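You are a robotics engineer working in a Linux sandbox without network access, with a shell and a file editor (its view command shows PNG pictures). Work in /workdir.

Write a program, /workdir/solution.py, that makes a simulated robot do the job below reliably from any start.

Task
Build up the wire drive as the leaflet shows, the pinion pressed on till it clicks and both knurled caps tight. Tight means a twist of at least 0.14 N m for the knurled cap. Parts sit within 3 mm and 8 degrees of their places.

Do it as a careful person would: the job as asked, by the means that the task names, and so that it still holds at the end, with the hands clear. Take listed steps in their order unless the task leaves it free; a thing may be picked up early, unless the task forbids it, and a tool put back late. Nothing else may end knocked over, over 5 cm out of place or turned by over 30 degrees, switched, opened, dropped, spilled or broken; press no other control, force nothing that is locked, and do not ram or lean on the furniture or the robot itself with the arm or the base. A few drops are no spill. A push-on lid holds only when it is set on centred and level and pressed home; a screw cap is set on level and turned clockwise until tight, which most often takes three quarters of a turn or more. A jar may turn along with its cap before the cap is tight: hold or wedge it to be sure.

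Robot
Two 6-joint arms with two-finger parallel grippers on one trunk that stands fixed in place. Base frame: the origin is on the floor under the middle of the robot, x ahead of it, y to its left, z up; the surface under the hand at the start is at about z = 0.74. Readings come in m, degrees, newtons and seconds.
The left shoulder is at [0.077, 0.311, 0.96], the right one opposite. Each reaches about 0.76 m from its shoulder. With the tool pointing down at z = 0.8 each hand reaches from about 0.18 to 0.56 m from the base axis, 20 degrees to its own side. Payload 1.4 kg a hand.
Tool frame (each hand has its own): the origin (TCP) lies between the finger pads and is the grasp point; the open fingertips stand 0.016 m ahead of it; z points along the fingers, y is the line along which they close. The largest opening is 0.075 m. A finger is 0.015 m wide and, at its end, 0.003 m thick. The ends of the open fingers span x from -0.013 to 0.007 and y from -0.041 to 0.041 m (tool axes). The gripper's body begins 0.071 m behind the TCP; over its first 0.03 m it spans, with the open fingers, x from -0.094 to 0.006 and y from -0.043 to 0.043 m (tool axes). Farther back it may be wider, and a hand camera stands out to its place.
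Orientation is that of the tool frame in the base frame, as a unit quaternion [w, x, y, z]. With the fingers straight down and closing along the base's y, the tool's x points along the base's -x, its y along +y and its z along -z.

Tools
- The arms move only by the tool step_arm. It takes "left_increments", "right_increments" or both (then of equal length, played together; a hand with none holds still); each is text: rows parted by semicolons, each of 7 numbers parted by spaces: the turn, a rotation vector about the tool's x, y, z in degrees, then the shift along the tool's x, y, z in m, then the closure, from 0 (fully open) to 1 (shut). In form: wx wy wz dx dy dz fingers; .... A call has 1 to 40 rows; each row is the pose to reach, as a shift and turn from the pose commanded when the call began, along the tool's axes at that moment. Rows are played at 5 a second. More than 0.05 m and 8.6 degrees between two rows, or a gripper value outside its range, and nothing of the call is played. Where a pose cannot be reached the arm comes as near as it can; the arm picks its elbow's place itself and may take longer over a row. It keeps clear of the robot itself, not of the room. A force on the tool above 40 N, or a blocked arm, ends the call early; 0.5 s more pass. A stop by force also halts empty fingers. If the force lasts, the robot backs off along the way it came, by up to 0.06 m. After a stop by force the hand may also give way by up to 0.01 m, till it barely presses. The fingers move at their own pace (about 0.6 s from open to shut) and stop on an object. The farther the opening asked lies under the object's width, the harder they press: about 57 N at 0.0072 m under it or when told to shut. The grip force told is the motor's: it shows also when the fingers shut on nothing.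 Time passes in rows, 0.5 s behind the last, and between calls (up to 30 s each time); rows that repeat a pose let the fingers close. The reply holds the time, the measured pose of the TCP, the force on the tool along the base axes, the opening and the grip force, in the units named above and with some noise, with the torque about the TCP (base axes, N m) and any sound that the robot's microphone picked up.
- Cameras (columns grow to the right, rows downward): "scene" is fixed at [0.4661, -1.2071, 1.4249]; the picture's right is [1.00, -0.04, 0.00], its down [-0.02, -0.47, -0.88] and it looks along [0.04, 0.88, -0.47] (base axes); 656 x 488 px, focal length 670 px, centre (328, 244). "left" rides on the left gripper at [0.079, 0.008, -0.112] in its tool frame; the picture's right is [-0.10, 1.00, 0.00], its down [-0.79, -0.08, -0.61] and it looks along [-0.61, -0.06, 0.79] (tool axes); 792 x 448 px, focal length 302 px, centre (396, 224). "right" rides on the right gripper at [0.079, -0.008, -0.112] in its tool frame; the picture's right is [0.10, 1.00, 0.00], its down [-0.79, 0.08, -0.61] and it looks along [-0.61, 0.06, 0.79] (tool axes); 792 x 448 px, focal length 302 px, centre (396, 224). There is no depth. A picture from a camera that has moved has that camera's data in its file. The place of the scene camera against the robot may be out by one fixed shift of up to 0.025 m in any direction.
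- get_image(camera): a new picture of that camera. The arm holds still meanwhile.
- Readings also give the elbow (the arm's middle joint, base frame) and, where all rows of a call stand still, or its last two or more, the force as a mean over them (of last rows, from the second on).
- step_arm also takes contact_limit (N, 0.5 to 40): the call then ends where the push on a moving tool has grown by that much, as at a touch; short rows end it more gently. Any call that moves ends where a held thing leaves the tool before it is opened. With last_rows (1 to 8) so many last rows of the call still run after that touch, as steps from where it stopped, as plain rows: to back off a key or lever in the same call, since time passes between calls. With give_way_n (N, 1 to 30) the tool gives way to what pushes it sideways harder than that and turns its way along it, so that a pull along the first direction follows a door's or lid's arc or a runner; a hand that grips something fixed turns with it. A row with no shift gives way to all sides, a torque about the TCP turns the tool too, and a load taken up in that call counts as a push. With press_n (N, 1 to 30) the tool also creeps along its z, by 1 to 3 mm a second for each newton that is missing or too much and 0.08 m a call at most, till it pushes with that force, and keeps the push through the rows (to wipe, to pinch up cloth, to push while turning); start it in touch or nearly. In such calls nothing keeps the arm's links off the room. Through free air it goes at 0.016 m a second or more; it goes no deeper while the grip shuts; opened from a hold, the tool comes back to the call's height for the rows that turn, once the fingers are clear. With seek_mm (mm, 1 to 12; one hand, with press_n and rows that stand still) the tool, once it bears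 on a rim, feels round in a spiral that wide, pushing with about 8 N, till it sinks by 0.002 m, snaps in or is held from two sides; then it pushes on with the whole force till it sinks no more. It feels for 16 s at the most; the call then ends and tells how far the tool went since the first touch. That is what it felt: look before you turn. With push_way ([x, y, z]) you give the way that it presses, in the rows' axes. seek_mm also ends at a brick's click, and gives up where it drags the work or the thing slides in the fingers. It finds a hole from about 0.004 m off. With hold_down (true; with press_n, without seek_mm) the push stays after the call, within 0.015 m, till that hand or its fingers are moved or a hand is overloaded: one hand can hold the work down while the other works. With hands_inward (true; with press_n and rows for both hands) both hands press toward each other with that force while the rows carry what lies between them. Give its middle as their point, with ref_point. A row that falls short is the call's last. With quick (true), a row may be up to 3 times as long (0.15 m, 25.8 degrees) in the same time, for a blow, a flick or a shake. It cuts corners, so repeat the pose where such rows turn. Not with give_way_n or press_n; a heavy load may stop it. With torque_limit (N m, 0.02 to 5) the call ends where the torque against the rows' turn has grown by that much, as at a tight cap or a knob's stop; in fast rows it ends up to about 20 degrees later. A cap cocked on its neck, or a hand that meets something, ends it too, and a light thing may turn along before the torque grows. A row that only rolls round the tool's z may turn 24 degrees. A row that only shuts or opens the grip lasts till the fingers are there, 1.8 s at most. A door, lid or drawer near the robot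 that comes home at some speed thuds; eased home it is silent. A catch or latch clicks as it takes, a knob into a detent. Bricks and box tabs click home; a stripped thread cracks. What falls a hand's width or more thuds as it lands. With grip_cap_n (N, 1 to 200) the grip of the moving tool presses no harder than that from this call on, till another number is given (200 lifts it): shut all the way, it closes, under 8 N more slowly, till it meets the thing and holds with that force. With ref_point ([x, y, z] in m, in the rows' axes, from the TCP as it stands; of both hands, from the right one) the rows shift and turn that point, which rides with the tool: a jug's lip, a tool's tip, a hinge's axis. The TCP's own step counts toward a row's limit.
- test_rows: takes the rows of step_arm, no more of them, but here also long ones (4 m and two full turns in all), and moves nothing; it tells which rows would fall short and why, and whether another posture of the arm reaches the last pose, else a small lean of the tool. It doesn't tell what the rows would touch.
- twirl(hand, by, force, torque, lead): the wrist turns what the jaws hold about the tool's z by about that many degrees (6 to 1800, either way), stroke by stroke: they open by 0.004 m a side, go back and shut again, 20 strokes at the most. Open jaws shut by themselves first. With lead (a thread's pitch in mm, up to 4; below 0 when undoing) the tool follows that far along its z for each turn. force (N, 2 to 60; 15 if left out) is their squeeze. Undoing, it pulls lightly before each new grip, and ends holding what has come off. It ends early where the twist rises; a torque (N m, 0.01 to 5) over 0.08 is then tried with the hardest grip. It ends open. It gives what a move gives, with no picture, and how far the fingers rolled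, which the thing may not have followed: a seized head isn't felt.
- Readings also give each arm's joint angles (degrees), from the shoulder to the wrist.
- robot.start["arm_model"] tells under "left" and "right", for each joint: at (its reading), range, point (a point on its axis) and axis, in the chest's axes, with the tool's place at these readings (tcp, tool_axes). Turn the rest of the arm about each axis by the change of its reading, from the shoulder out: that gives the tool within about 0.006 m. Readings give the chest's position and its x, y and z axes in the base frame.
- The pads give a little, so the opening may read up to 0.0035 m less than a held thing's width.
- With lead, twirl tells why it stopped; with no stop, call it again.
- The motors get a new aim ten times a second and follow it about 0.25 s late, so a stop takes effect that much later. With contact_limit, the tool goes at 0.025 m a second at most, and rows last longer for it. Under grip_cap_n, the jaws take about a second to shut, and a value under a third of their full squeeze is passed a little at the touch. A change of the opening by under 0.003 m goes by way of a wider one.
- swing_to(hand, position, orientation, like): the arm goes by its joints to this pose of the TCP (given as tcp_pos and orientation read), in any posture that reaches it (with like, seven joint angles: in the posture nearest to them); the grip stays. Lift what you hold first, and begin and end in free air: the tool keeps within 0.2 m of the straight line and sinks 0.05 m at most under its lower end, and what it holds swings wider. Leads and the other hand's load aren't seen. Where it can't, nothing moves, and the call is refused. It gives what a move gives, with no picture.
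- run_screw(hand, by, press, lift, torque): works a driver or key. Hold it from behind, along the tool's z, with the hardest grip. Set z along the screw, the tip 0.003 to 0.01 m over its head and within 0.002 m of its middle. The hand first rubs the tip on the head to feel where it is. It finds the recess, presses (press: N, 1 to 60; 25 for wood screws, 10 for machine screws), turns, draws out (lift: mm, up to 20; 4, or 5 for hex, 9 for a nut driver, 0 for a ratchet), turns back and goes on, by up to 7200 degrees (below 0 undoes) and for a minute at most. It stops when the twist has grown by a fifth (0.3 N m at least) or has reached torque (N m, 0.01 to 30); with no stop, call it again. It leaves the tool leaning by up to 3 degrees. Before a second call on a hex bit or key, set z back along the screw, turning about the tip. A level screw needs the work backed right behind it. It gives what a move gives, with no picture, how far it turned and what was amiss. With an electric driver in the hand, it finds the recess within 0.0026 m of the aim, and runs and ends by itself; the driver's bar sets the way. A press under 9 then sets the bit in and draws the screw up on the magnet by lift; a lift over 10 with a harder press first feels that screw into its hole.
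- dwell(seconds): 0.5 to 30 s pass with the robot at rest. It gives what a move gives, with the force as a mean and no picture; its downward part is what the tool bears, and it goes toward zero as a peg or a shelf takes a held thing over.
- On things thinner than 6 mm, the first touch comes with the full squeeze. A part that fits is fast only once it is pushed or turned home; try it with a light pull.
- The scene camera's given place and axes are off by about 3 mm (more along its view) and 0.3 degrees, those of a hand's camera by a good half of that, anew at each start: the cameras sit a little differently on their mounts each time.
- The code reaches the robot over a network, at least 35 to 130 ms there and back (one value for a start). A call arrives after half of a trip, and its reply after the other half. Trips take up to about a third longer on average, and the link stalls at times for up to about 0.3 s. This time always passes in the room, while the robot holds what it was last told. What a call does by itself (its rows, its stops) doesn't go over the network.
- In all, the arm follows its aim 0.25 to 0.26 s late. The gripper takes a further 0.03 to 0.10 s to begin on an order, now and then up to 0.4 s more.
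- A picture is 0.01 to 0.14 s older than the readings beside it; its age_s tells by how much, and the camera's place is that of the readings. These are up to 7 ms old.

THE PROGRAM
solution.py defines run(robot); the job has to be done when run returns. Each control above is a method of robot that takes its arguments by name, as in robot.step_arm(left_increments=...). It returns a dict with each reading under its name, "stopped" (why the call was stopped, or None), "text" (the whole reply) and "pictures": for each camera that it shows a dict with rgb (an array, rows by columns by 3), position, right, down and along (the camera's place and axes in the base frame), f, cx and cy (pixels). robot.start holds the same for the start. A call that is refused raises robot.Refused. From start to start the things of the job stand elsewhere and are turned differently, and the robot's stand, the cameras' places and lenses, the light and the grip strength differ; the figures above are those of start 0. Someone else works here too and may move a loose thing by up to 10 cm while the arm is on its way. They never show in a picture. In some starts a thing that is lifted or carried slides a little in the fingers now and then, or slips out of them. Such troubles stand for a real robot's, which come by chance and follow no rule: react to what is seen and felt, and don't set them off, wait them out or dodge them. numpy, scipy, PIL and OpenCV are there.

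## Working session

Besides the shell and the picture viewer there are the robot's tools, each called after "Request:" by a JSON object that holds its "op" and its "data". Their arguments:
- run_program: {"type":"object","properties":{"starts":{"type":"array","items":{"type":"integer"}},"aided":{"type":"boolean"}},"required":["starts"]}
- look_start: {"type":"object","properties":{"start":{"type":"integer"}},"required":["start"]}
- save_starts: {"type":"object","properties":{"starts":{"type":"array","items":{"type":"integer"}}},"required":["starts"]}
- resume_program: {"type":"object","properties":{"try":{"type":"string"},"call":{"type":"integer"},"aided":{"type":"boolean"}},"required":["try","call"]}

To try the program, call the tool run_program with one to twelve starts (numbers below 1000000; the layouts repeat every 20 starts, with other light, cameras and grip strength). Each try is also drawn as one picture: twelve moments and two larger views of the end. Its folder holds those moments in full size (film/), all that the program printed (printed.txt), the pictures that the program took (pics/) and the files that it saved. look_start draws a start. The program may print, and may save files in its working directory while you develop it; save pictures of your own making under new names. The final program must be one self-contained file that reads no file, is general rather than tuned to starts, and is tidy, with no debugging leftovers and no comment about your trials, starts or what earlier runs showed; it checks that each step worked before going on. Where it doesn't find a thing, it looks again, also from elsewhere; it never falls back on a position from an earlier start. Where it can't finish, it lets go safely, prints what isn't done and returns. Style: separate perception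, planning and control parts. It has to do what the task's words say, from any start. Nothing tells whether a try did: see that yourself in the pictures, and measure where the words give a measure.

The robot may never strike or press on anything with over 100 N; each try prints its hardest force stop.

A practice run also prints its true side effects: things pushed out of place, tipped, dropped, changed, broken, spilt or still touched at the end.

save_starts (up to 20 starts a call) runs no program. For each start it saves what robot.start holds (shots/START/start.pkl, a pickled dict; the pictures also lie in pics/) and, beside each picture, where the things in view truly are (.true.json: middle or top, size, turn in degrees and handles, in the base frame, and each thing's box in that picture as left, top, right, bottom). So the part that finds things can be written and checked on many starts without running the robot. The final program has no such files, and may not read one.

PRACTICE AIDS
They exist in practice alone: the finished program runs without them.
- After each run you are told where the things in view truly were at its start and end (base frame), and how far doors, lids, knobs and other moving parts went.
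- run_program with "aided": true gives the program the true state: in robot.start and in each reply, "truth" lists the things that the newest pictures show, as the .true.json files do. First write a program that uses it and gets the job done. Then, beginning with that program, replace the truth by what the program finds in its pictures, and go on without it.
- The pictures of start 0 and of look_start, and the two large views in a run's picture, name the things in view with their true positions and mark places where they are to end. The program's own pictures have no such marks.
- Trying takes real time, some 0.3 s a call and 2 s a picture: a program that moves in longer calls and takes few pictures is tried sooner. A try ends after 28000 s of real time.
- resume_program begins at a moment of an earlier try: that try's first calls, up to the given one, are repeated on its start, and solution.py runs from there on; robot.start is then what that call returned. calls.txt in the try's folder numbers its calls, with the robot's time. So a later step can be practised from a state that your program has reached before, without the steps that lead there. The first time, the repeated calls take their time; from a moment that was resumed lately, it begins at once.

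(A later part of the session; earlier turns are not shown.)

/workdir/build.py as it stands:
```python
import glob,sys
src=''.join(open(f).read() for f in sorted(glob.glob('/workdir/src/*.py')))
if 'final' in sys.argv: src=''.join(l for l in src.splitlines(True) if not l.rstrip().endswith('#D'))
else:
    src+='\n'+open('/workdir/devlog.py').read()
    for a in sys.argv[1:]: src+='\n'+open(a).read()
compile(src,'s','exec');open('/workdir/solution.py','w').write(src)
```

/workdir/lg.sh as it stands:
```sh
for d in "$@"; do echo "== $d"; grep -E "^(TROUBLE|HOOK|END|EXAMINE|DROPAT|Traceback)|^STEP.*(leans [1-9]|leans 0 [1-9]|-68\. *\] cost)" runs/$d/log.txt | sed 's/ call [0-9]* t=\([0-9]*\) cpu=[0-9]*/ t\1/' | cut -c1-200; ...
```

```bash
cd /workdir && ls runs | tail -12; ./lg.sh 052_start184 052_start187 052_start190 052_start193 052_start196
```

```text
046_start183
047_start177
047_start181
048_start177
049_start181
050_start181
051_start177
052_start184
052_start187
052_start190
052_start193
052_start196
== 052_start184
DROPAT brass wire guide row 10 of 13 [  8.4 -23.8  52.3] t319
TROUBLE forced slip t323
EXAMINE brass wire guide [ 24.7 -27.7  13.4] 3 [38, 81, 22, 1, 79, 44] [ 28.3 -28.1  10.7] lean 92.5  t347
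STEP brass wire guide right hold 12 0 25 leans 90 45 yaws -4 0 from [ 28.9 -19.3  10.9] to [-140.  -100.   -57.9] cost 215 t347
EXAMINE brass wire guide [-136.2 -123.8  -56.6] 3 [100, 14, 100, 49, 99, 59] [-135.8 -123.5  -57.2] lean 91.7  t398
STEP brass wire guide right hold 10 90 -50 leans 90 5 yaws 24 0 from [-139.4 -115.5  -57.1] to [-140.  -160.   -60.5] cost 128 t398
EXAMINE brass wire guide [-140.  -162.3  -52.3] 3 [92, 8, 93, 52, 93, 52] [-139.7 -161.6  -51.6] lean 0.5  t454
DROPAT knurled cap row 11 of 16 [-12.5  18.6 114.3] t505
TROUBLE forced slip t509
EXAMINE knurled cap [-42.1  39.7  17.8] 3 [0, -2, -20, -44, 6, -11] [-30.4  52.1  28.5] lean 68.4  t528
EXAMINE knurled cap [-34.6  94.1  13.1] 3 [5, -6, 4, 8, -30, -46] [-22.3  39.8  17. ] lean 125.5  t552
EXAMINE knurled cap [-32.9 -51.9  23.1] 3 [-25, -5, 11, 12, 4, 6] [-28.8  -1.   17.3] lean 86.3  t573
EXAMINE knurled cap [-49.   49.4  20.3] 3 [8, 9, 7, 14, -10, -23] [-31.3  21.7   3.8] lean 122.2  t602
EXAMINE knurled cap [ -3.7 111.2  16.9] 3 [-30, -20, -29, -41, -22] [-15.   93.2  23.1] lean 83.8  t625
EXAMINE knurled cap [-37.8  44.6  20.5] 3 [14, 4, -30, -36, 7, 12] [-22.   30.7  16.4] lean 63.3  t648
EXAMINE knurled cap [-42.   44.8  20.5] 3 [5, 17, 12, 3, -26, -42] [-34.9  42.1  12.3] lean 60.9  t672
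EXAMINE knurled cap [-13.9 118.9  21.1] 3 [3, 5, -31, -40] [59.6 95.3  1.8] lean 49.3  t696
EXAMINE knurled cap [-13.4 127.5  15.2] 3 [-29, -18, -29, -37] [-23.5 114.6  -3.3] lean 63.0  t722
EXAMINE knurled cap [  38.5 -102.3   12.9] 3 [-14, -18, -16, -9, -29, -19] [   0.1 -100.7   34.4] lean 90.1  t755
EXAMINE knurled cap [ -43.  -103.6    7. ] 3 [-15, 17, -47, -60, -33, -40] [-32.1 -48.6  28.7] lean 82.9  t780
EXAMINE knurled cap [ -25.  -115.1   14.8] 3 [-7, -3, -38, 9, -23, 2] [-23.1 -40.5  25.5] lean 93.4  t810
EXAMINE knurled cap [-37.6 -39.   17.2] 3 [4, 0, 12, 10, -3, 8] [-30.4 -41.4  27.9] lean 79.6  t838
EXAMINE knurled cap [ -28.4 -127.3    6.3] 3 [-13, -56, 14, 15, -3, -11] [-24.2 -67.4  33.2] lean 99.3  t870
EXAMINE knurled cap [  13.8 -121.8   14.6] 3 [-14, -21, -47, -41, -5, -7] [-12.8 -98.   15.4] lean 82.5  t898
EXAMINE knurled cap [ 42.8 -99.   13.1] 3 [-14, 9, -33, -33, -22, -19] [  -3.3 -103.4   21.2] lean 94.7  t1147
EXAMINE knurled cap [-29.  -62.   20.8] 3 [5, -5, -41, -41, -31, -33] [-15.7 -27.4   6.9] lean 118.8  t1181
EXAMINE knurled cap [-43.9 -97.9  13.6] 3 [8, 0, 23, 30, 6, -1] [-29.4 -43.9  29.5] lean 90.9  t1208
EXAMINE knurled cap [-35.  -98.9  14.8] 3 [-8, -9, -14, -20, -15] [-26.9 -35.    6.6] lean 61.5  t1236
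EXAMINE knurled cap [-39.3 -39.2  20.7] 3 [-29, -25, 10, 27, -1, -44] [-31.  -40.   29.4] lean 86.4  t1268
EXAMINE knurled cap [ -28.4 -127.3    6.2] 3 [-59, -13, 20, 3] [-27.4 -69.8  37.8] lean 94.7  t1299
EXAMINE knurled cap [34.9 13.6 11.2] 3 [-11, -5, -15, -51] [61.9  2.9 14.1] lean 77.6  t1329
EXAMINE knurled cap [-49.7  49.7  21.1] 3 [9, 8, 16, 2, -16, -19] [-33.8  14.7   7.6] lean 124.3  t1366
EXAMINE knurled cap [-35.7  37.9  15.3] 3 [8, 4, -37, -47, 2, -5] [-18.9  30.7  12.4] lean 122.9  t1395
EXAMINE knurled cap [-43.2  43.1  22.3] 3 [6, 3, 4, 9, 3, -13] [-35.5   8.2  10.9] lean 124.3  t1420
EXAMINE knurled cap [-17.  128.9  25.1] 3 [-26, -27, -57, -43, -25, -9] [-26.5  96.7  -6.7] lean 69.6  t1444
EXAMINE knurled cap [ -9.1 122.6  20.8] 3 [2, 3, -29, -21] [61.9 95.3 -2.2] lean 135.6  t1470
TROUBLE the part was not found t1470
EXAMINE knurled cap [-42.7  40.6  16.7] 3 [3, 2, 10, 14, -17, -10] [-27.4  17.4  -0.5] lean 122.9  t1492
EXAMINE knurled cap [-62.5 -70.   20.6] 3 [8, 3, 8] [-36.1 -92.8  -0.1] lean 35.9  t1523
EXAMINE knurled cap [-48.9  48.6  20.2] 3 [0, 0, 9, 19, -18, 12] [-39.9  14.8  17.1] lean 126.1  t1551
EXAMINE knurled cap [-23.7 111.3  17.3] 3 [21, 21, 5, 5, -30, -36] [-39.6  50.6  20. ] lean 119.4  t1574
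EXAMINE knurled cap [-35.7  41.8  15.4] 3 [4, 18, -39, -33, 9, 10] [-41.2   6.4  23.9] lean 119.0  t1599
EXAMINE knurled cap [-43.5  46.4  22.6] 3 [1, 8, 18, 6, -15, -6] [-38.8  14.   15.9] lean 123.7  t1623
EXAMINE knurled cap [-39.3 110.8  16.9] 3 [-12, -12, 1, 5, 6, 2] [-20.8  37.4  14.1] lean 45.2  t1650
EXAMINE knurled cap [-10.7 125.6  18.9] 3 [4, 4, -38, -31, -37] [61.1 95.5 -1.7] lean 136.1  t1676
EXAMINE knurled cap [ 44.3 -97.   14.8] 3 [24, -32] [ 55.3 -44.5  30.1] lean 114.5  t1708
EXAMINE knurled cap [ -42.7 -103.8    6.3] 3 [4, 3, -53, -45] [  21.7 -102.     7.1] lean 109.6  t1733
EXAMINE knurled cap [ -24.9 -114.4   13.9] 3 [-14, -9, -41, -8, -37, -2] [-31.  -95.   -5.1] lean 124.9  t1762
EXAMINE knurled cap [-37.3 -38.   16.5] 3 [-1, -1, -28, -10, 13, 6] [-32.3 -41.   34. ] lean 94.9  t1790
EXAMINE knurled cap [ -28.5 -128.2    6.6] 3 [22, 14] [-28.1 -75.2  39.8] lean 85.4  t1822
TROUBLE the part was not found t1834
HOOK inlet pressure arm right [ 117. -116.  -68.] [-14.5 -58.2   0. ] t1834
STEP inlet pressure arm right hold 2 45 30 leans 0 0 yaws -1 20 from [ 105.6 -163.1  -68. ] to [ -80. -100.  -68.] cost 35 t1859
DROPAT gape [-0.3 -3.5 1.1|-0.3 -0.2 -4.0]
TROUBLE the part does not sit right t1932
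DROPAT gape [-0.5 0.0 -0.2|0.3 0.2 3.5]
TROUBLE the part does not sit right t2002
STEP outlet pressure arm right hold 0 0 44 leans 1 0 yaws 4 0 from [ 52.3 -12.7  -0.1] to [ 52. -13.   0.] cost 22 t2002
DROPAT tensioner row 5 of 20 [ -13.1 -263.    37.6] t2042
TROUBLE forced slip t2045
EXAMINE tensioner [  21.6 -255.3  -57.9] 3 [172, 76, 171, 76, 171, 166] [  22.4 -254.8  -57. ] lean 74.2  t2069
STEP tensioner right hold 2 0 0 leans 74 0 yaws -90 40 from [  32.8 -210.7  -60.3] to [-140.  -40.  -68.] cost 29 t2069
EXAMINE tensioner [-104.7  -13.9  -55.5] 3 [172, 66, 173, 164, 173, 66] [-104.4  -13.7  -56.8] lean 1.2  t2123
TROUBLE the part does not go onto its seat t2234
END t2315
== 052_start187
DROPAT brass wire guide row 11 of 14 [14.9 -4.3 54.2] t276
TROUBLE forced slip t280
EXAMINE brass wire guide [11.9 -8.7 15.1] 3 [57, 13, 27, -17, 23, 12] [14.8 -8.4 11.1] lean 91.8  t303
TROUBLE no grip suits the part t303
EXAMINE brass wire guide [19.  -8.5 16.4] 3 [68, 8, 66, 52, 35, 53] [14.8 -8.4 11. ] lean 91.6  t335
TROUBLE no grip suits the part t335
DROPAT gape [-0.8 1.7 -0.6|0.3 0.1 -3.8]
TROUBLE the part does not sit right t796
DROPAT gape [0.6 0.8 0.6|0.2 0.1 3.5]
TROUBLE the part does not sit right t856
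DROPAT tensioner row 13 of 20 [ 26.6  -1.2 100.8] t894
TROUBLE forced slip t898
EXAMINE tensioner [135.6 -77.1 -57. ] 1 [] t1064
TROUBLE the part was not found t1077
EXAMINE tensioner [134.3 -55.1 -31.5] 3 [] t1095
EXAMINE tensioner [135.4 -77.6 -56.5] 1 [] t1121
TROUBLE the part was not found t1167
END t1172
== 052_start190
TROUBLE the grip does not suit the part as it lies t184
DROPAT brass wire guide row 10 of 14 [23.1 -2.  69.8] t260
TROUBLE forced slip t264
EXAMINE brass wire guide [37.3 30.5 11.9] 3 [84, 44, 83, 13, 83, 43] [38.6 30.5 11. ] lean 91.0  t293
STEP brass wire guide left hold 12 0 -150 leans 90 45 yaws 163 180 from [36.  22.  10.9] to [-140.   140.   -57.9] cost 215 t293
EXAMINE brass wire guide [-122.5  153.1  -61.5] 3 [69, 78, 68, 76, 77, 31] [-122.7  152.6  -62. ] lean 91.5  t345
STEP brass wire guide left hold 4 0 55 leans 90 0 yaws 57 -40 from [-127.6  145.2  -62. ] to [-140.   140.   -61.1] cost 33 t345
EXAMINE brass wire guide [-139.1  142.7  -51.6] 3 [90, 18, 90, 90, 90, -22] [-139.7  141.2  -51.1] lean 0.3  t398
TROUBLE the part is no longer where it was t452
DROPAT knurled cap row 13 of 19 [  5.8 -40.1 153.7] t670
TROUBLE forced slip t675
EXAMINE knurled cap [ 46.2 -43.9   8.2] 3 [-18, -1, 72, 53, 73, 55] [ 45.  -43.1   8.9] lean 179.7  t715
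STEP knurled cap right hold 1 0 -125 leans 180 85 yaws 180 100 from [ 45.  -43.1  15.7] to [-140.  -40.  -55.] cost 306 t715
EXAMINE knurled cap [-141.   -51.4  -51.8] 3 [100, 79, 101, 88, 101, 88] [-139.4  -50.1  -54.7] lean 89.9  t767
STEP knurled cap right hold 2 0 -45 leans 90 10 yaws 103 100 from [-140.7  -42.4  -55.4] to [-140.   -40.   -65.6] cost 127 t767
EXAMINE knurled cap [-140.   -40.2  -61.7] 3 [87, 68, 87, 70, 87, 69] [-140.4  -40.7  -59.6] lean 1.8  t815
STEP inlet pressure arm right hold 2 45 35 leans 0 0 yaws -26 -40 from [ 171.1 -217.2  -68. ] to [  40. -220.  -68.] cost 33 t1001
DROPAT gape [-0.7 1.8 -1.3|0.4 0.0 -3.1]
TROUBLE the part does not sit right t1052
DROPAT gape [0.9 -1.2 -0.0|-0.1 -0.2 3.5]
TROUBLE the part does not sit right t1114
DROPAT tensioner row 13 of 21 [ 39.4   6.9 130.3] t1162
TROUBLE forced slip t1167
EXAMINE tensioner [ 225.2 -100.1  -57.7] 1 [32, 32] [225.6 -99.4 -59.1] lean 0.7  t1182
HOOK tensioner right [268.9 -90.7 -68. ] [-33.6 -49.7   0. ] t1214
STEP tensioner right hold 0 180 44 leans 0 0 yaws -169 -100 from [ 239.4 -133.1  -68. ] to [  40. -280.  -68.] cost 39 t1242
TROUBLE the part is no longer where it was t1248
HOOK tensioner right [262.4 -97.2 -68. ] [-33.6 -49.7   0. ] t1248
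STEP tensioner right hold 0 180 44 leans 0 0 yaws -170 -100 from [ 232.4 -139.7  -68. ] to [  40. -280.  -68.] cost 32 t1276
TROUBLE the part is no longer where it was t1281
HOOK tensioner right [ 257.8 -103.8  -68. ] [-46.  -38.6   0. ] t1281
STEP tensioner right hold 0 180 40 leans 0 0 yaws -172 -100 from [ 218.1 -136.9  -68. ] to [  40. -280.  -68.] cost 30 t1309
TROUBLE the grip does not suit the part as it lies t1315
HOOK tensioner right [ 240.7 -116.8  -68. ] [  6.3 -59.7   0. ] t1315
STEP tensioner right hold 0 180 50 leans 0 0 yaws -175 -100 from [ 247.  -167.1  -68. ] to [  40. -280.  -68.] cost 41 t1345
TROUBLE the part is no longer where it was t1352
HOOK tensioner right [ 239.9 -118.   -68. ] [  6.3 -59.7   0. ] t1352
STEP tensioner right hold 0 180 44 leans 0 0 yaws -175 -100 from [ 246.2 -169.1  -68. ] to [  40. -280.  -68.] cost 40 t1380
TROUBLE the part is no longer where it was t1386
HOOK tensioner right [ 240.8 -118.5  -68. ] [  6.3 -59.7   0. ] t1386
STEP tensioner right hold 0 180 50 leans 0 0 yaws -175 -100 from [ 247.3 -169.3  -68. ] to [  40. -280.  -68.] cost 41 t1413
TROUBLE the part is no longer where it was t1419
HOOK tensioner right [ 240.8 -118.9  -68. ] [  6.3 -59.7   0. ] t1419
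STEP tensioner right hold 0 180 50 leans 0 0 yaws -175 -100 from [ 247.4 -169.   -68. ] to [  40. -280.  -68.] cost 41 t1446
TROUBLE the part is no longer where it was t1452
END t1458
== 052_start193
DROPAT brass wire guide row 5 of 14 [  15.4 -110.8   95.8] t259
TROUBLE forced slip t262
EXAMINE brass wire guide [   4.7 -232.2  -48.9] 3 [105, 60, 56, 42, 105, 59] [   5.4 -237.   -55.7] lean 92.0  t289
STEP brass wire guide right hold 12 0 -180 leans 90 45 yaws 180 160 from [   5.3 -245.9  -57.1] to [ -80.  -340.   -58.3] cost 209 t289
EXAMINE brass wire guide [ -72.4 -322.6  -57. ] 3 [102, 24, 51, 27, 102, 55] [ -73.4 -322.5  -55.7] lean 91.7  t336
STEP brass wire guide right hold 8 90 60 leans 90 5 yaws -20 -40 from [ -76.4 -330.8  -57.1] to [-140.  -340.   -60.5] cost 125 t336
EXAMINE brass wire guide [-140.  -339.5  -52.1] 3 [92, 2, 88, 48, 92, 52] [-140.5 -339.   -48.9] lean 1.4  t387
DROPAT gape [-0.5 0.8 0.2|0.2 0.1 -3.7]
TROUBLE the part does not sit right t836
TROUBLE the part slipped out of the fingers t847
EXAMINE inlet pressure arm [41.5 42.7 16.4] 3 [223, -44, -104, 223] [41.5 42.6 16.1] lean 0.6  t878
DROPAT gape [1.5 0.4 0.6|0.4 -0.4 3.5]
TROUBLE the part does not sit right t955
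DROPAT tensioner row 8 of 22 [  84.5 -154.    60.3] t1023
TROUBLE forced slip t1026
EXAMINE tensioner [  80.2 -196.5  -57. ] 3 [190, 97, 191, 92, 190, 99] [  80.3 -195.9  -57.1] lean 0.2  t1047
DROPAT tensioner row 5 of 12 [  59.6 -126.3   69.3] t1093
TROUBLE forced slip t1096
EXAMINE tensioner [  39.7 -155.7  -57.8] 3 [6, 25, 190, 122] [  38.8 -155.9  -56.7] lean 0.4  t1121
END t1156
== 052_start196
DROPAT blue wire guide row 12 of 19 [ 19.4  79.8 133.5] t244
TROUBLE forced slip t249
TROUBLE a pose is out of reach t250
EXAMINE blue wire guide [ 94.9 108.3 -62.2] 2 [45, 15, 45, 11] [ 94.8 108.4 -61.7] lean 88.2  t275
HOOK blue wire guide left [101.  102.1 -62. ] [-8.9 84.5  0. ] t275
EXAMINE blue wire guide [ 83.7 184.2 -63.2] 3 [96, 3, 96, 34, 95, -1] [ 82.7 183.8 -62.3] lean 89.7  t318
STEP blue wire guide left hold 6 0 -50 leans 90 5 yaws -36 60 from [ 89.8 178.5 -62. ] to [-80.  200.  -60.9] cost 122 t318
EXAMINE blue wire guide [-82.  200.4 -51.6] 3 [86, -19, 7, 87, 87, 39] [-82.8 200.  -49.1] lean 0.4  t369
DROPAT knurled cap row 7 of 19 [ 88.4 228.2  40.1] t448
TROUBLE forced slip t451
EXAMINE knurled cap [119.5 211.7 -60.8] 3 [114, 95, 112, 94, 112, 94] [118.5 211.8 -60.9] lean 179.3  t469
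STEP knurled cap left hold 1 0 -130 leans 180 90 yaws -9 40 from [118.5 211.8 -52.3] to [-140.  260.  -55.] cost 303 t469
EXAMINE knurled cap [-148.   257.2  -55.8] 3 [74, 81, 2, 73, 2] [-148.6  256.4  -52.2] lean 89.6  t517
STEP knurled cap left hold 2 0 -45 leans 90 10 yaws 43 40 from [-142.6  261.5  -52.3] to [-140.   320.   -65.6] cost 126 t517
EXAMINE knurled cap [-143.9  318.4  -58. ] 3 [73, 54, 72, 52, 71, 51] [-142.8  318.3  -56.8] lean 1.6  t565
DROPAT gape [-1.1 1.2 0.2|0.2 0.3 -3.5]
TROUBLE the part does not sit right t992
STEP inlet pressure arm right hold 2 45 30 leans 1 0 yaws -4 0 from [52.1 12.3 -0.7] to [52. 13.  0.] cost 18 t992
DROPAT gape [-0.0 0.3 -0.1|0.1 0.2 3.2]
TROUBLE the part does not sit right t1052
DROPAT tensioner row 6 of 20 [  47.4 -201.9   28.8] t1120
TROUBLE forced slip t1123
EXAMINE tensioner [  52.6 -200.9  -58.3] 3 [236, 238, 235, 150, 236, 142] [  52.4 -201.8  -55.4] lean 105.5  t1145
STEP tensioner right hold 2 0 5 leans 74 0 yaws -59 20 from [  38.7 -158.6  -60.3] to [  40. -280.  -68.] cost 22 t1145
EXAMINE tensioner [  81.3 -264.2  -57.5] 3 [224, 219, 224, 99, 224, 103] [  81.4 -264.9  -59.6] lean 0.4  t1192
END t1228
```

```bash
cd /workdir && cat src/j_work.py src/k_job.py
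```

```text
# ----------------------------------------------------------------------------
# Control: picking parts up, setting them down and fitting them
# ----------------------------------------------------------------------------

class Fitter:
    LOOK_DISTANCE = 45 * MM
    # Where to aim, in mm from a seat, at each try to get a part onto it.
    AIMS = ((0, 0), (0, 0), (-1.3, 0), (1.3, 0), (0, 1.3), (0, -1.3), (-2.5, 0), (2.5, 0))
    # The squeezes in N to run a cap down, to tighten it and to carry a part.
    LIGHT_GRIP, FIRM_GRIP, FULL_GRIP = 18, 40, 200
    # The twists in N m, with the joints' friction, that end a stroke and that a tight cap must stand.
    STROKE_TWIST, TIGHT_TWIST = 0.22, 0.34
    # A pressure arm that gapes wider has its fork in the way of the tensioner's knob.
    MOST_GAPE = 1.8

    def __init__(self, rig, surveyor):
        self.rig, self.surveyor, self.scene, self.planner = rig, surveyor, rig.scene, rig.planner

    def approach(self, part, move):
        """Brings the hand to where it sees the part closely, and looks."""
        hand, tool = self.rig.hands[move.side], move.source @ move.grip.tool
        hand.opening = self.planner.opening(tool, move.grip.hold, self.rig.terrain(part))
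        self.rig.travel(hand, backed_off(tool, self.LOOK_DISTANCE))
        self.surveyor.locate(hand, part, 5, look_around=not part.is_stray)
        source = part.kind.spun_like(part.frame, move.source)
        if np.isinf(self.planner.costs(move.side, source[None], [move.grip], part.rise, self.rig.terrain(part))):
            raise Trouble("the grip does not suit the part as it lies")

    def pick(self, part, move):
        hand, hold = self.rig.hands[move.side], move.grip.hold

        def source():
            return part.kind.spun_like(part.frame, move.source)

        hand.opening = self.planner.opening(source() @ move.grip.tool, hold, self.rig.terrain(part))
        hand.line(backed_off(source() @ move.grip.tool, 22 * MM))
        self.surveyor.locate(hand, part, 2)
        target = source() @ move.grip.tool
        if not (hand.reach(backed_off(target, 14 * MM), target, pace=4 * MM, onward=True, contact_limit=15)
                and hand.grasp(hold.width, self.FULL_GRIP)):
            self.scene.loose.remove(part)
            self.withdraw(hand)
            raise BadMove("the fingers missed the part")
        self.scene.loose.remove(part)
        part.frame = source()
        hand.load, hand.hold, hand.held = part, hold, inverse(hand.tool) @ part.frame
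        hand.held[1, 3] = inverse(move.grip.tool)[1, 3]
        self.surveyor.measure_load(hand, lifted=False)
        lifted = raised(hand.tool, part.rise)
        if not hand.line(lifted, pace=5 * MM, contact_limit=25) and distance_between(hand.tool, lifted)[0] > 9 * MM:
            self.scene.loose.append(self.release(hand))
            raise Trouble("the part does not come free")

    def draw_out(self, part):
        """Slides a part along the bench with the shut fingers, to where it may be gripped."""
        shove = self.planner.shove(part, self.rig.terrain(part))
        if not shove:
            self.scene.loose.remove(part)
            raise Hopeless("no grip suits the part")
        side, tool, pull = shove
        log('HOOK', part.kind.name, side, mm(part.frame[:3, 3]), mm(pull), clock()) #D
        hand = self.rig.hands[side]
        hand.opening = 1 * MM
        self.rig.travel(hand, shifted(raised(tool, 25 * MM), pull / 2))
        self.surveyor.observe(hand)
        hand.line(raised(tool, 12 * MM), pace=4 * MM)
        self.surveyor.observe(hand)
        pressed = raised(tool, -6 * MM)
        hand.line(pressed, shifted(pressed, pull), pace=2.5 * MM, contact_limit=20)
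        part.frame, part.score = shifted(part.frame, (hand.tool - tool)[:3, 3] * (0.85, 0.85, 0)), 0.25
        if part.is_stray:
            self.scene.loose.remove(part)
        hand.rise(25 * MM, pace=4 * MM)

    def withdraw(self, hand):
        hand.line(backed_off(hand.tool, 8 * MM), backed_off(hand.tool, 32 * MM), pace=6 * MM)

    def release(self, hand):
        """Lets go of the load and draws back. Returns the part, with the pose it was left in."""
        hand.relax()
        part, hand.load = hand.load, None
        part.frame = hand.tool @ hand.held
        hand.set_opening(self.planner.opening(hand.tool, hand.hold, self.rig.terrain()))
        self.withdraw(hand)
        return part

    def put_down(self, hand, frame):
        """Sets the load down on the bench, or a guide in its holder. A stray part has to be looked for
        anew, since it may topple."""
        kind = hand.load.kind
        stays = kind.is_laid_out(frame) and not hand.load.is_stray
        if stays and kind.rest:
            self.lower(hand, frame)
        else:
            self.rig.travel(hand, raised(frame, HOVER) @ inverse(hand.held))
            self.surveyor.measure_load(hand)
            hand.correction = np.eye(4)
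            hand.carry(raised(frame, 5 * MM), raised(frame, -3 * MM), pace=3 * MM, contact_limit=12)
        part = self.release(hand)
        part.frame = slid_to(frame, part.frame)
        if stays:
            self.scene.loose.append(part)

    def align(self, hand, aim):
        """Brings the load to just over its pin or slot."""
        entry = hand.load.kind.entry
        for _ in range(2):
            hand.carry(raised(aim, entry + 9 * MM), raised(aim, entry + 4.5 * MM), pace=3 * MM)
            self.surveyor.measure_load(hand)
            if lean_of(hand.load_frame) < 2:
                break
        for height in (4, 3.3, 2.6):
            log('  aligned', mmd(aim, hand.load_frame)) #D
            if np.linalg.norm((hand.load_frame - aim)[:2, 3]) < 0.8 * MM:
                break
            hand.carry(raised(aim, entry + height * MM), onward=True)

    def lower(self, hand, seat):
        """Gets the load down its pin or into its slot, trying around the place if it lands on a rim.
        A pinion or a cap is only set on."""
        kind = hand.load.kind
        self.rig.travel(hand, raised(seat, kind.entry + HOVER) @ inverse(hand.held))
        self.surveyor.measure_load(hand)
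        for offset in self.AIMS:
            aim = shifted(seat, np.r_[offset, 0] * MM)
            self.align(hand, aim)
            depth = (4 if kind is CAP else 5.5) * MM
            hand.carry(raised(aim, kind.entry - depth), pace=2 * MM, onward=True, contact_limit=14)
            self.surveyor.measure_load(hand)
            log('  entered', mmd(seat, hand.load_frame)) #D
            if kind is CAP:
                if hand.has_load_at(raised(seat, THREAD_LENGTH)):
                    return
            elif (hand.load_frame - seat)[2, 3] < kind.entry - 2.5 * MM:
                if kind is PINION:
                    return
                hand.carry(raised(seat, -2 * MM), pace=3 * MM, contact_limit=15)
                log('  down', mmd(seat, hand.load_frame)) #D
                if (hand.load_frame - seat)[2, 3] < 3.5 * MM:
                    return
            hand.rise(6 * MM, pace=3 * MM)
        raise BadMove("the part does not go onto its seat")

    def press_home(self, hand, seat):
        """Presses harder step by step till the load clicks."""
        for depth in (2, 5, 8, 11, 14):
            hand.carry(raised(seat, -depth * MM), pace=2 * MM, contact_limit=30)
            if hand.heard("snap", "click"):
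                return
        raise Trouble("the pinion did not click home")

    def fit(self, hand, seat):
        kind = hand.load.kind
        self.lower(hand, kind.swung(seat))
        if kind is PINION:
            self.press_home(hand, seat)
        for angle in (-1, -2):
            if kind.gape(hand.load_frame) > 0:
                hand.carry(raised(kind.swung(seat, angle), 0.5 * MM), turn_pace=1.5)
                log('  swung', mmd(seat, hand.load_frame)) #D
        part = self.release(hand)
        part.frame = raised(seat, THREAD_LENGTH * (kind is CAP))
        if kind is not PINION:
            self.confirm(hand, part)
        self.scene.fitted.append(part)

    def confirm(self, hand, part, leeway=(0.0, 0.0)):
        """Looks, and if need be looks again from farther back, whether a part sits where it should,
        within this leeway in height; returns its pose. If it does not, it counts as loose again."""
        for again in (False, True):
            if again:
                with contextlib.suppress(NoPath):
                    self.rig.travel(hand, backed_off(hand.tool, 25 * MM))
            fit = self.surveyor.inspect(hand, part, part.frame)
            allowed = raised(part.frame, np.clip((fit.frame - part.frame)[2, 3], *leeway))
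            length, angle = distance_between(allowed, part.kind.spun_like(fit.frame, allowed))
            if fit.score > 0.4 and length < 2.5 * MM and angle < 5 and part.kind.gape(fit.frame) < self.MOST_GAPE:
                return allowed
        if fit.score > 0.4:
            part.frame = fit.frame
            self.scene.loose.append(part)
        raise BadMove("the part does not sit right")

    def tighten(self, cap, seat):
        """Screws a cap down, stroke by stroke, till it stands a firm twist."""
        stroke = self.planner.stroke(seat, self.rig.terrain(cap))
        if not stroke:
            raise Trouble("no grip suits the cap")
        side, start, sweep = stroke
        log('STROKE', side, sweep, clock()) #D
        hand, width = self.rig.hands[side], CAP.holds[0].width
        hand.opening = width + STROKE_PLAY
        self.rig.travel(hand, backed_off(raised(start, THREAD_LENGTH), 25 * MM))
        self.scene.fitted.remove(cap)
        cap.frame = self.confirm(hand, cap, (seat - cap.frame)[2, 3] + np.array([0, THREAD_LENGTH]))
        self.scene.fitted.append(cap)
        height = (cap.frame - seat)[2, 3]

        def arc(angle):
            now = -yaw_of(hand.tool @ inverse(start))
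            angles = np.linspace(now, angle, 2 + int(abs(angle - now) / 6))[1:]
            return [turned_about(raised(start, height - 0.5 * MM), seat[:3, 3], turn_z(-a)) for a in angles]

        def stands_twist():
            for angle in range(18, min(sweep, 70), 6):
                hand.line(*arc(angle), turn_pace=3)
                if hand.torque[2] > self.TIGHT_TWIST:
                    return True
            return False

        resists = is_tight = False
        for count in range(int(1.3 * 360 * THREAD_LENGTH / THREAD_PITCH / sweep) + 3):
            hand.anchor()
            back = arc(0)
            guard = {} if count else {"contact_limit": 15}
            if not (hand.reach(*back, back[-1], back[-1], closely=False, pace=4 * MM, turn_pace=7, **guard)
                    and hand.grasp(width, self.FIRM_GRIP if resists else self.LIGHT_GRIP)):
                break
            if resists:
                is_tight, resists = stands_twist(), False
            else:
                resists = not hand.line(*arc(sweep), turn_pace=7, torque_limit=self.STROKE_TWIST)
                height = max(0.0, height - THREAD_PITCH * sweep / 360)
            hand.set_opening(width + STROKE_PLAY)
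            if is_tight:
                break
        self.withdraw(hand)
        cap.frame = raised(seat, height)
        if not is_tight or distance_between(seat, self.surveyor.inspect(hand, cap, cap.frame).frame)[0] > 2.5 * MM:
            raise Trouble("the cap is not tight")


# ----------------------------------------------------------------------------
# The job: survey the bench, then fetch and fit each part in the leaflet's order
# ----------------------------------------------------------------------------

class Job:
    MOST_ATTEMPTS, MOST_MOVES = 10, 5
    RELAY_COST = 15

    def __init__(self, robot):
        self.rig = Rig(robot)
        self.scene, self.planner = self.rig.scene, self.rig.planner
        self.surveyor = Surveyor(self.rig)
        self.fitter = Fitter(self.rig, self.surveyor)

    def plan(self, kind, seat):
        """A part, and the cheapest move that brings it to the seat or else to a handier place, if any does.
        A stray part goes first."""
        parts = [part for part in self.scene.loose_of(kind) if part.is_stray] or self.scene.loose_of(kind)
        plans = [(np.inf, max(parts, key=lambda part: part.score), None)]
        for part in parts:
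            terrain = self.rig.terrain(part)
            takings = self.planner.ends(kind, part.frame, part.rise, terrain, usual_grips(kind))
            settings = self.planner.settings(kind, seat, terrain)
            move = self.planner.direct(takings, settings) if lean_of(part.frame) < 30 else None
            if move:
                plans.append((move.cost, part, move))
            if not move or (move.cost > 2 * self.RELAY_COST and not kind.rest):
                if part.is_stray:
                    takings = self.planner.ends(kind, part.frame, part.rise, terrain, all_grips(kind))
                move = self.planner.relay(kind, takings, settings, terrain)
                if move:
                    plans.append((move.cost + self.RELAY_COST, part, move))
        return min(plans, key=lambda plan: plan[0])[1:]

    def install(self, kind, seat):
        """Fetches a part and fits it, by way of places on the bench if need be."""
        for _ in range(self.MOST_MOVES):
            if len(self.scene.loose_of(kind)) < self.scene.unfitted(kind):
                self.surveyor.search(kind)
            if not self.scene.loose_of(kind):
                raise Hopeless("the part was not found")
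            part, move = self.plan(kind, seat)
            if not move:
                self.fitter.draw_out(part)
                continue
            hand = self.rig.hands[move.side]
            log('STEP', kind.name, move.side, 'hold', (kind.holds + kind.spare_holds).index(move.grip.hold), move.grip.yaw, move.grip.tilt, 'leans', round(lean_of(move.source)), round(lean_of(move.target)), 'yaws', round(yaw_of(move.source)), round(yaw_of(move.target)), 'from', mm(move.source[:3, 3]), 'to', mm(move.target[:3, 3]), 'cost', round(move.cost), clock()) #D
            try:
                self.fitter.approach(part, move)
                self.fitter.pick(part, move)
                if np.allclose(move.target[:3, 3], seat[:3, 3]):
                    return self.fitter.fit(hand, move.target)
                self.fitter.put_down(hand, move.target)
            except BadMove:
                self.planner.failures.append(move)
                raise
        raise Trouble("the part cannot be brought to its seat")

    def fitted_at(self, seat):
        return next((part for part in self.scene.fitted if distance_between(part.frame, seat)[0] < 7 * MM), None)

    def complete(self, kind, seat):
        """Does one step of the leaflet, or what is left of it."""
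        if not self.fitted_at(seat):
            self.install(kind, seat)
        if kind is CAP:
            self.fitter.tighten(self.fitted_at(seat), seat)

    def free_hand(self):
        """After a trouble: puts back what the hand still holds, or lets go and draws back."""
        hand = self.rig.active
        if hand and hand.load:
            hand.rise(30 * MM, pace=5 * MM, contact_limit=25)
            self.fitter.put_down(hand, hand.load.frame)
        elif hand and not hand.opening:
            hand.set_opening(hand.gap + 8 * MM)
            self.fitter.withdraw(hand)

    def persist(self, action, *arguments):
        """Tries an action till it works, reporting each trouble; raises the last one if it never does."""
        attempts = 0
        while True:
            try:
                self.free_hand()
                return action(*arguments)
            except Trouble as trouble:
                log('TROUBLE', trouble, clock()) #D
                print("Trouble:", trouble)
                attempts += trouble.weight
                if attempts >= self.MOST_ATTEMPTS:
                    raise

    def clear_hands(self):
        """Parks the hands. A load that cannot be put back is lowered onto whatever lies under it."""
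        with contextlib.suppress(Trouble):
            return self.persist(self.rig.park)
        hand = self.rig.active
        if hand.load:
            with contextlib.suppress(BadMove):
                hand.carry(hand.load.kind.resting_on(hand.load_frame, BENCH), pace=3 * MM, contact_limit=12)
            self.fitter.release(hand)
        self.persist(self.rig.park)

    def work(self):
        """Does the job, and returns a line on each thing that is not done."""
        steps, undone = list(STEPS), []
        try:
            self.persist(self.surveyor.survey)
            while steps:
                kind, position = steps[0]
                self.persist(self.complete, kind, pose(np.array(position) * MM))
                steps.pop(0)
        except Trouble as trouble:
            undone.append(f"to fit: {', '.join(kind.name for kind, _ in steps)} ({trouble})")
        try:
            self.clear_hands()
        except Trouble as trouble:
            undone.append(f"to clear the hands ({trouble})")
        return undone


def run(robot):
    for line in Job(robot).work():
        print("Not done:", line)
```

```bash
cd /workdir && cat src/i_look.py src/e_stray.py
```

```text
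# ----------------------------------------------------------------------------
# Perception: looking with the hands' cameras, and keeping the scene up to date
# ----------------------------------------------------------------------------

class Surveyor:
    # Poses of the left hand in the base frame: position, yaw and tilt.
    LOOKOUTS = [((0.36, 0.10, 0.99), -15, 5), ((0.42, 0.01, 0.89), -35, 30), ((0.53, 0.13, 0.93), -70, 18),
                ((0.50, 0.24, 0.96), 0, 22), ((0.36, 0.29, 0.98), 0, 0), ((0.52, 0.33, 0.87), -25, 35),
                ((0.575, 0.14, 0.85), -80, 40)]
    MIDLINE = -0.05
    # A direction in the camera's axes that leads well past the fingers.
    SIGHT_LINE = unit((0, -0.3, 1))

    def __init__(self, rig):
        self.rig, self.scene, self.calibration = rig, rig.scene, rig.calibration

    def observe(self, hand):
        """Takes a picture, and refines the calibration and the hand's pose by the housing in it."""
        picture, hand.correction = hand.photograph(), np.eye(4)
        landmark, others = self.scene.landmark()
        view = hand.view_of(picture, others + hand.burden())
        if self.calibration.sightings:
            fit = search_shape(view, landmark, [np.eye(4)], 4 * self.calibration.doubt(hand.side, hand.angles), 4)
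        else:
            fit = find_housing(view)
        log('  housing %.2f %d' % (fit.score, fit.count), mmd(np.eye(4), fit.frame)) #D
        if fit.score > 0.55 and fit.count > 60:
            seen = inverse(hand.tool) @ fit.frame
            self.calibration.add(hand.side, hand.angles, seen, fit.covariance)
            hand.correction = inverse(hand.tool @ seen)
        keep(hand, picture, self.scene) #D
        return picture

    def look_round(self, hand):
        """Yields a picture from each lookout that the hand can get to."""
        hand.opening = FULL_OPENING
        for lookout in self.LOOKOUTS:
            with contextlib.suppress(NoPath):
                self.rig.travel(hand, self.rig.station(hand, *lookout, self.MIDLINE))
                yield self.observe(hand)

    def survey(self):
        """Lets each hand look over its half of the bench."""
        for hand in self.rig.hands.values():
            pictures = [(picture, hand.angles) for picture in self.look_round(hand)]
            for picture, angles in pictures if self.calibration.sightings else ():
                self.take_stock(hand, picture, self.calibration.tools(hand.side, angles))
        if not self.calibration.sightings:
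            raise Trouble("the housing was not found")
        for part in self.scene.loose: log('have', part.kind.name, '%.2f' % part.score, mm(part.frame[:3, 3]), round(yaw_of(part.frame)), truly(part.kind, part.frame)) #D

    def close_ups(self, place, distance, without=None):
        """Yields up to three views of a place from different sides, from so far away or else from farther."""
        terrain, around, options = self.rig.terrain(), place + Shape.spokes(UP, 8) * 15 * MM, []
        rotations = [tool_rotation(yaw, tilt) for yaw in range(-120, 121, 20) for tilt in (-25, -10, 5, 20, 35)]
        for hand, extra in itertools.product(self.rig.hands.values(), (0.0, 0.04, 0.09)):
            sighted = apply(hand.mount, (distance + extra) * self.SIGHT_LINE)
            tools = np.array([pose(place - r @ sighted, r) for r in rotations])
            costs = self.rig.planner.strain(hand.side, tools, 0.0) + 12 * (hand is not self.rig.active) + 300 * extra
            free = np.isfinite(costs) & (terrain.clearance(tools, hand_cloud(FULL_OPENING)) > 12 * MM)
            for tool, cost in zip(tools[free], costs[free]):
                eye = (tool @ hand.mount)[:3, 3]
                hidden = [shape.hides(apply(inverse(frame), eye), apply(inverse(frame), around))
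                          for shape, frame in self.scene.things(without)]
                options.append((cost + 50 * np.any(hidden, axis=0).mean(), hand, tool, unit(eye - place)))
        sides = []
        for _, hand, tool, side in sorted(options, key=lambda option: option[0]):
            if len(sides) < 3 and all(side @ other < np.cos(np.radians(30)) for other in sides):
                hand.opening = FULL_OPENING
                with contextlib.suppress(NoPath):
                    self.rig.travel(hand, tool)
                    sides.append(side)
                    yield hand.view_of(self.observe(hand), self.scene.things(without))

    def sweep(self):
        """Yields views of the place under the working hand, which first rises clear of what may lie there,
        and then of the whole bench."""
        tip = apply(self.rig.active.tool, FINGERTIP)
        if tip[2] < ground_at(tip) + 90 * MM:
            self.rig.active.rise(45 * MM)
        yield from self.close_ups(np.r_[tip[:2], ground_at(tip) + 10 * MM], 0.27)
        for hand in sorted(self.rig.hands.values(), key=lambda hand: hand is not self.rig.active):
            for picture in self.look_round(hand):
                yield hand.view_of(picture, self.scene.things())

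    def search(self, kind):
        """Looks for a missing part, however it may lie, and enters it in the scene."""
        misleading = []

        def suspect(points):
            return np.all(np.linalg.norm(points[:, None] - np.reshape(misleading, (-1, 3)), axis=2) > 25 * MM, axis=1)

        for view in self.sweep():
            for part in StrayFinder(view, kind).find(suspect)[:1]:
                if self.examine(part):
                    return
                misleading.append(part.middle)

    def examine(self, part):
        """Looks closely at what may be a missing part. If it is, enters it in the scene and says so.
        An unlikely pose takes more proof."""
        self.scene.loose.append(part)
        try:
            finders = [StrayFinder(view, part.kind) for view in self.close_ups(part.middle, 0.19, part)]
        finally:
            self.scene.loose.remove(part)

        def near(points):
            return np.linalg.norm(points - part.middle, axis=1) < 25 * MM + part.kind.shape.size

        fits = [joint_fit(finders, guess.frame) for finder in finders for guess in finder.find(near)[:2]]
        frame, merit = max(fits, key=lambda fit: fit[1], default=(None, 0))
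        log('EXAMINE', part.kind.name, mm(part.middle), len(finders), [round(m) for _, m in fits], *([mm(apply(frame, part.kind.shape.middle)), 'lean %.1f' % lean_of(frame), truly_any(part.kind, frame)] if fits else []), clock()) #D
        is_there = merit > 0 and merit > (22 if part.kind.would_topple(frame) else 12) * max(len(finders), 2)
        if is_there:
            self.scene.add(Part(part.kind, part.kind.settled(part.kind.right_way_up(frame))))
        return is_there

    def take_stock(self, hand, picture, tool=None, area=WORK_AREA):
        """Enters the loose parts that a picture shows in the scene, and strikes out those that are gone."""
        palette = Palette(hand.view_of(picture, self.scene.fixtures(), tool))
        sightings = []
        for part in list(self.scene.loose):
            if hand.view_of(picture, self.scene.things(part), tool).shows_well(part.kind.shape, part.frame):
                sightings.append(sight_part(palette, part.kind, [part.frame]))
                if sightings[-1].score < 0.07:
                    log('  gone', part.kind.name, mm(part.frame[:3, 3]), '%.2f' % sightings[-1].score) #D
                    self.scene.loose.remove(part)
        for kind in filter(self.scene.unfitted, dict(STEPS)):
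            for guesses in palette.guesses(kind, area, 4):
                if not any(sure.score > 0.55 and sure.meets(Part(kind, guesses[0])) for sure in sightings):
                    sightings.append(sight_part(palette, kind, guesses))
        for sighting in sorted(sightings, key=lambda sighting: -sighting.score):
            self.scene.admit(sighting)

    def locate(self, hand, part, reach, look_around=False):
        """Measures a loose part's pose from close by; it is within `reach` mm and degrees of where it was."""
        picture = self.observe(hand)
        hand.correction = np.eye(4)
        if look_around:
            self.take_stock(hand, picture, area=part.middle[:2] + np.array([[-0.16], [0.16]]))
            if part not in self.scene.loose:
                raise Trouble("the part is no longer where it was")
        view = hand.view_of(picture, self.scene.things(part))
        prior = part.frame
        fit = search_shape(view, part.kind.shape, [prior], resting_doubt(prior, reach))
        log('  locate %.2f %d' % (fit.score, fit.count), mmd(prior, fit.frame), truly(part.kind, fit.frame)) #D
        if fit.score < 0.4:
            self.scene.loose.remove(part)
            raise Trouble("the part is no longer where it was")
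        part.frame = slid_to(prior, fit.frame)
        hand.correction = part.frame @ inverse(fit.frame)

    def measure_load(self, hand, lifted=True):
        """Finds how the load sits in the fingers. Their closing may have pushed it; once lifted,
        it may have slid, or even turned."""
        view = hand.view_of(self.observe(hand), self.scene.things())
        shape, prior = hand.load.kind.shape, hand.load_frame
        pinch = inverse(pose(PAD)) @ hand.held
        fit = fit_shape([view], shape, prior, carried(spread(0.6, (0.5, 0.7, 0.7)), pinch), blurs=(2, 1.2, 0.8))
        slips = [carried(spread((3, 0.7, 3), turns), pinch) for turns in (1, (1, 8, 3))]
        line = '  held %d %.2f %s' % (fit.count, fit.score, mmd(prior, fit.frame)) #D
        for doubt in slips if lifted else [resting_doubt(prior, 3)]:
            other = search_shape(view, shape, [prior], doubt)
            line += ' %.2f %s' % (other.score, mmd(prior, other.frame) + ' SLID' if other.beats(fit, 0.05) else '') #D
            fit = other if other.beats(fit, 0.05) else fit
        log(line, truly(hand.load.kind, fit.frame)) #D
        hand.held = inverse(hand.tool) @ fit.frame

    def inspect(self, hand, part, frame):
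        """The fit of a part that should sit at this pose."""
        view, shape = hand.view_of(self.observe(hand), self.scene.things(part)), part.kind.shape
        near = fit_shape([view], shape, frame, spread(1, (0.7, 0.7, 3)))
        far = search_shape(view, shape, [frame], spread(4, 6))
        log('  inspect %.2f %.2f %d' % (near.score, far.score, near.count), mmd(frame, near.frame), mmd(frame, far.frame), truly(part.kind, frame)) #D
        return far if far.beats(near, 0.15) else near


# ----------------------------------------------------------------------------
# Perception: finding a stray part, which may lie anywhere and in any pose
# ----------------------------------------------------------------------------

PLATE_AREA = np.array([(-0.045, -0.115), (0.08, 0.115)])


def axes_along(way):
    """A rotation whose z axis points this way."""
    first = Shape.spokes(way, 1)[0]
    return np.transpose([first, np.cross(way, first), way])


def fill(canvas, pixels, value=1.0):
    cv2.fillConvexPoly(canvas, cv2.convexHull(np.int32(np.clip(pixels, -4000, 4000) * 16)), value, shift=4)


class Templates:
    """A kind's silhouette and edges as seen from all round, as spectra to correlate with a picture.
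    An edge is a complex number with twice its angle."""

    SIDE, RADIUS = 96, 21

    def __init__(self, kind):
        self.shape, self.cell = kind.shape, kind.shape.size / self.RADIUS
        if kind.is_round:
            polar, azimuth = np.linspace(0, np.pi, 17), 0.0
        else:
            polar, azimuth = np.arccos(np.linspace(-1, 1, 260)), np.arange(260) * np.pi * (3 - np.sqrt(5))
        ways = np.c_[np.sin(polar) * np.cos(azimuth), np.sin(polar) * np.sin(azimuth), np.cos(polar)]
        self.axes = np.array([axes_along(way) for way in ways])
        self.spectra = fft.rfft2(fft.ifftshift(np.float32([self.drawn(axes) for axes in self.axes]), (2, 3))).conj()

    def drawn(self, axes):
        def flat(points):
            return (points - self.shape.middle) @ axes[:, :2] / self.cell + self.SIDE / 2

        body, edges = np.zeros((self.SIDE, self.SIDE)), np.zeros((self.SIDE, self.SIDE), complex)
        for *_, corners in self.shape.solids:
            fill(body, flat(corners))
        rim = cv2.dilate(body, np.ones((7, 7))) - body
        points, tangents, _ = self.shape.edges(self.shape.middle - 0.3 * axes[:, 2])
        along = tangents @ axes[:, :2] @ (1, 1j)
        for share in np.linspace(-0.4, 0.4, 5):
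            columns, rows = np.round(flat(points + share * Shape.SPACING * MM * tangents)).astype(int).T
            np.add.at(edges, (rows, columns), 0.3 * along * np.exp(1j * np.angle(along)) / np.abs(along).sum())
        layers = body / body.sum() - rim / rim.sum(), edges.real, edges.imag
        return [cv2.GaussianBlur(layer, (0, 0), 0.7) for layer in layers]

    def matches(self, view, evidence, anchor):
        """Yields the poses around a point that suit the picture best, each after its score; no long thing
        on end. The picture is redrawn as if the level of that point were seen from afar."""
        ray = unit(anchor - view.camera[:3, 3])
        cells = np.moveaxis(np.mgrid[:2 * self.SIDE, :2 * self.SIDE][::-1], 0, -1) / 2 - 0.25 - self.SIDE / 2
        inner = slice(self.RADIUS + 3, self.SIDE - self.RADIUS - 2)
        for spin in range(0, 360, 10):
            axes = axes_along(ray) @ turn_z(spin)
            steps = self.cell * (axes[:, :2].T - np.outer(axes[2, :2], ray) / ray[2])
            pixels = np.float32(view.project(anchor + cells @ steps))
            colours = view.colours(pixels)
            likeness, novelty = cv2.split(cv2.remap(evidence, pixels, None, cv2.INTER_LINEAR))
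            right, down = (cv2.Sobel(colours, cv2.CV_32F, *order, scale=0.125) for order in ((1, 0), (0, 1)))
            edges = -np.einsum("yxc,yxc->yx", *[right + 1j * down] * 2)
            edges /= np.abs(edges) + (2 * FAINT_EDGE) ** 2
            layers = [cv2.resize(layer * novelty, None, fx=0.5, fy=0.5, interpolation=cv2.INTER_AREA)
                      for layer in (likeness, edges.real, edges.imag)]
            low = np.flatnonzero(np.max(self.axes @ axes[2] @ (self.shape.middle - self.shape.corners).T, 1) < 41 * MM)
            scores = fft.irfft2(np.einsum("tlyx,lyx->tyx", self.spectra[low], fft.rfft2(layers)))[:, inner, inner]
            for best in np.argsort(-scores.max((1, 2)))[:5]:
                row, column = np.unravel_index(scores[best].argmax(), scores[best].shape)
                middle = anchor + (np.array([column, row]) + inner.start - self.SIDE / 2) @ steps
                yield scores[best].max(), pose(middle, axes @ self.axes[low[best]].T) @ pose(-self.shape.middle)


class StrayFinder:
    """Looks for a part of one kind in a view whose screens are all known things. Its evidence tells
    for each pixel how well the colour suits the part, and how likely something unknown shows there.
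    A true part has `ground` around it, unlike one drawn on the leaflet."""

    def __init__(self, view, kind):
        self.view, self.kind, self.shape = view, kind, kind.shape
        shares, slab = Palette(view).shares, HOUSING.solids[0]
        novelty, plate = np.ones(view.rgb.shape[:2], np.float32), np.zeros(view.rgb.shape[:2], np.float32)
        solids = [(apply(frame, solid[3]), solid is slab) for shape, frame, _ in view.screens for solid in shape.solids]
        for corners, is_slab in sorted(solids, key=lambda solid: solid[0][:, 2].max()):
            fill(novelty, view.project(corners), 1.0 if is_slab else 0.25)
        fill(plate, view.project(slab[3]))
        self.stuff = shares[next(iter(kind.spots))]
        likeness = np.maximum(self.stuff, 0.55 * (1 - shares["bench"] - shares["black"] * plate))
        self.evidence, self.ground = np.dstack([likeness, novelty]), np.maximum(shares["bench"], plate)

    def anchors(self, suspect):
        """Suspect points over the bench and the plate where the kind's colour shows, the clearest first."""
        points = np.vstack([grid(WORK_AREA, 3 * MM, BENCH + 11 * MM), grid(PLATE_AREA, 3 * MM, 11 * MM)])
        points = points[suspect(points) & (np.linalg.norm(points - self.view.camera[:3, 3], axis=1) < 0.45)]
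        novel = np.float32(self.stuff * (self.evidence[..., 1] > 0.5))
        strength = self.view.sample(cv2.GaussianBlur(novel, (0, 0), 3) - 0.7 * cv2.blur(novel, (91, 91)), points)
        strength *= self.view.sample(cv2.blur(self.ground, (91, 91)), points) > 0.15
        points = points[np.argsort(-strength)[:np.sum(strength > 0.2)]]
        points = points[self.view.shows(points)]
        while len(points):
            yield points[0]
            points = points[np.linalg.norm(points - points[0], axis=1) > self.shape.size]

    def grounded(self, frame, ground):
        """The pose slid along the line of sight till the part rests at this height."""
        ray = apply(frame, self.shape.middle) - self.view.camera[:3, 3]
        return shifted(frame, ray * (ground - apply(frame, self.shape.corners)[:, 2].min()) / ray[2])

    def merit(self, fit):
        """How much of the picture a fit explains, by its edges and its colours; below 0 if it is poor."""
        body = np.zeros(self.stuff.shape, np.float32)
        for *_, corners in self.shape.solids:
            fill(body, self.view.project(apply(fit.frame, corners)))
        rim = cv2.dilate(body, np.ones((25, 25))) - body
        likeness, setting = (np.average(layer, weights=area * self.evidence[..., 1] + 1e-6)
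                             for layer, area in ((self.evidence[..., 0], body), (self.ground, rim)))
        return fit.count * (fit.score * min(1.0, likeness / 0.4, setting / 0.25) - 0.45)

    def refined(self, frame, shift=4, angle=8):
        return search_shape(self.view, self.shape, [frame], carried(spread(shift, angle), pose(-self.shape.middle)), 2)

    def distinct(self, frames, count):
        parts = []
        for frame in frames:
            part = Part(self.kind, self.kind.right_way_up(frame))
            if len(parts) < count and not any(part.is_like(other) for other in parts):
                parts.append(part)
        return parts

    def find(self, suspect):
        """The few likeliest parts near suspect points, the best first."""
        templates, trials = templates_of(self.kind), []
        for anchor in itertools.islice(self.anchors(suspect), 16 if self.kind.is_round else 5):
            trials += [(score, self.grounded(frame, BENCH if anchor[2] < 0 else 0.0))
                       for score, frame in templates.matches(self.view, self.evidence, anchor)]
        trials.sort(key=lambda trial: -trial[0])
        fits = [self.refined(part.frame) for part in self.distinct([frame for _, frame in trials], 20)]
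        if fits and self.kind is TENSIONER:
            best = max(fits, key=self.merit).frame
            fits += [self.refined(self.kind.rolled(best, angle), 2, 4) for angle in range(12, 180, 12)]
        merits = [self.merit(fit) for fit in fits]
        return self.distinct([fits[i].frame for i in np.argsort(merits)[::-1] if merits[i] > 8], 3)


templates_of = functools.lru_cache(None)(Templates)


def joint_fit(finders, frame):
    """The pose near this one that several views agree on, and its merit. One view tells distance poorly."""
    middle = finders[0].shape.middle
    for doubt in ((4, 8), (1.5, 3)):
        fits = [finder.refined(frame, *doubt) for finder in finders]
        merits = [finder.merit(fit) for finder, fit in zip(finders, fits)]
        information, pull = np.linalg.inv(spread(20, 20)), np.zeros(6)
        for finder, fit, merit in zip(finders, fits, merits):
            ray = np.r_[middle - apply(inverse(fit.frame), finder.view.camera[:3, 3]), 0, 0, 0]
            noise = carried(spread(0.7, 1.5), pose(-middle)) + 0.001 * np.outer(ray, ray)
            weight = np.linalg.inv(fit.covariance + noise)
            information += (merit > 0) * weight
            pull += (merit > 0) * weight @ step_between(frame, fit.frame)
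        frame = nudged(frame, np.linalg.solve(information, pull))
    return frame, sum(merits)
```

```bash
cd /workdir && python build.py final && awk 'length>120' solution.py | head; grep -nE "log\(|keep\(|truly|#D" solution.py | head; wc solution.py; rm -rf src_v9; cp -r src src_v9; cp solution.py solution_final_v9.py
```

```text
841:        logs = np.log(view.image + 8) @ np.float32([[1 / 3, 1, 0], [1 / 3, -1, 1], [1 / 3, 0, -1]])
1218:        """The joint readings at which the tool truly stands at these poses, and which can be reached."""
  2418  14580 125506 solution.py
```

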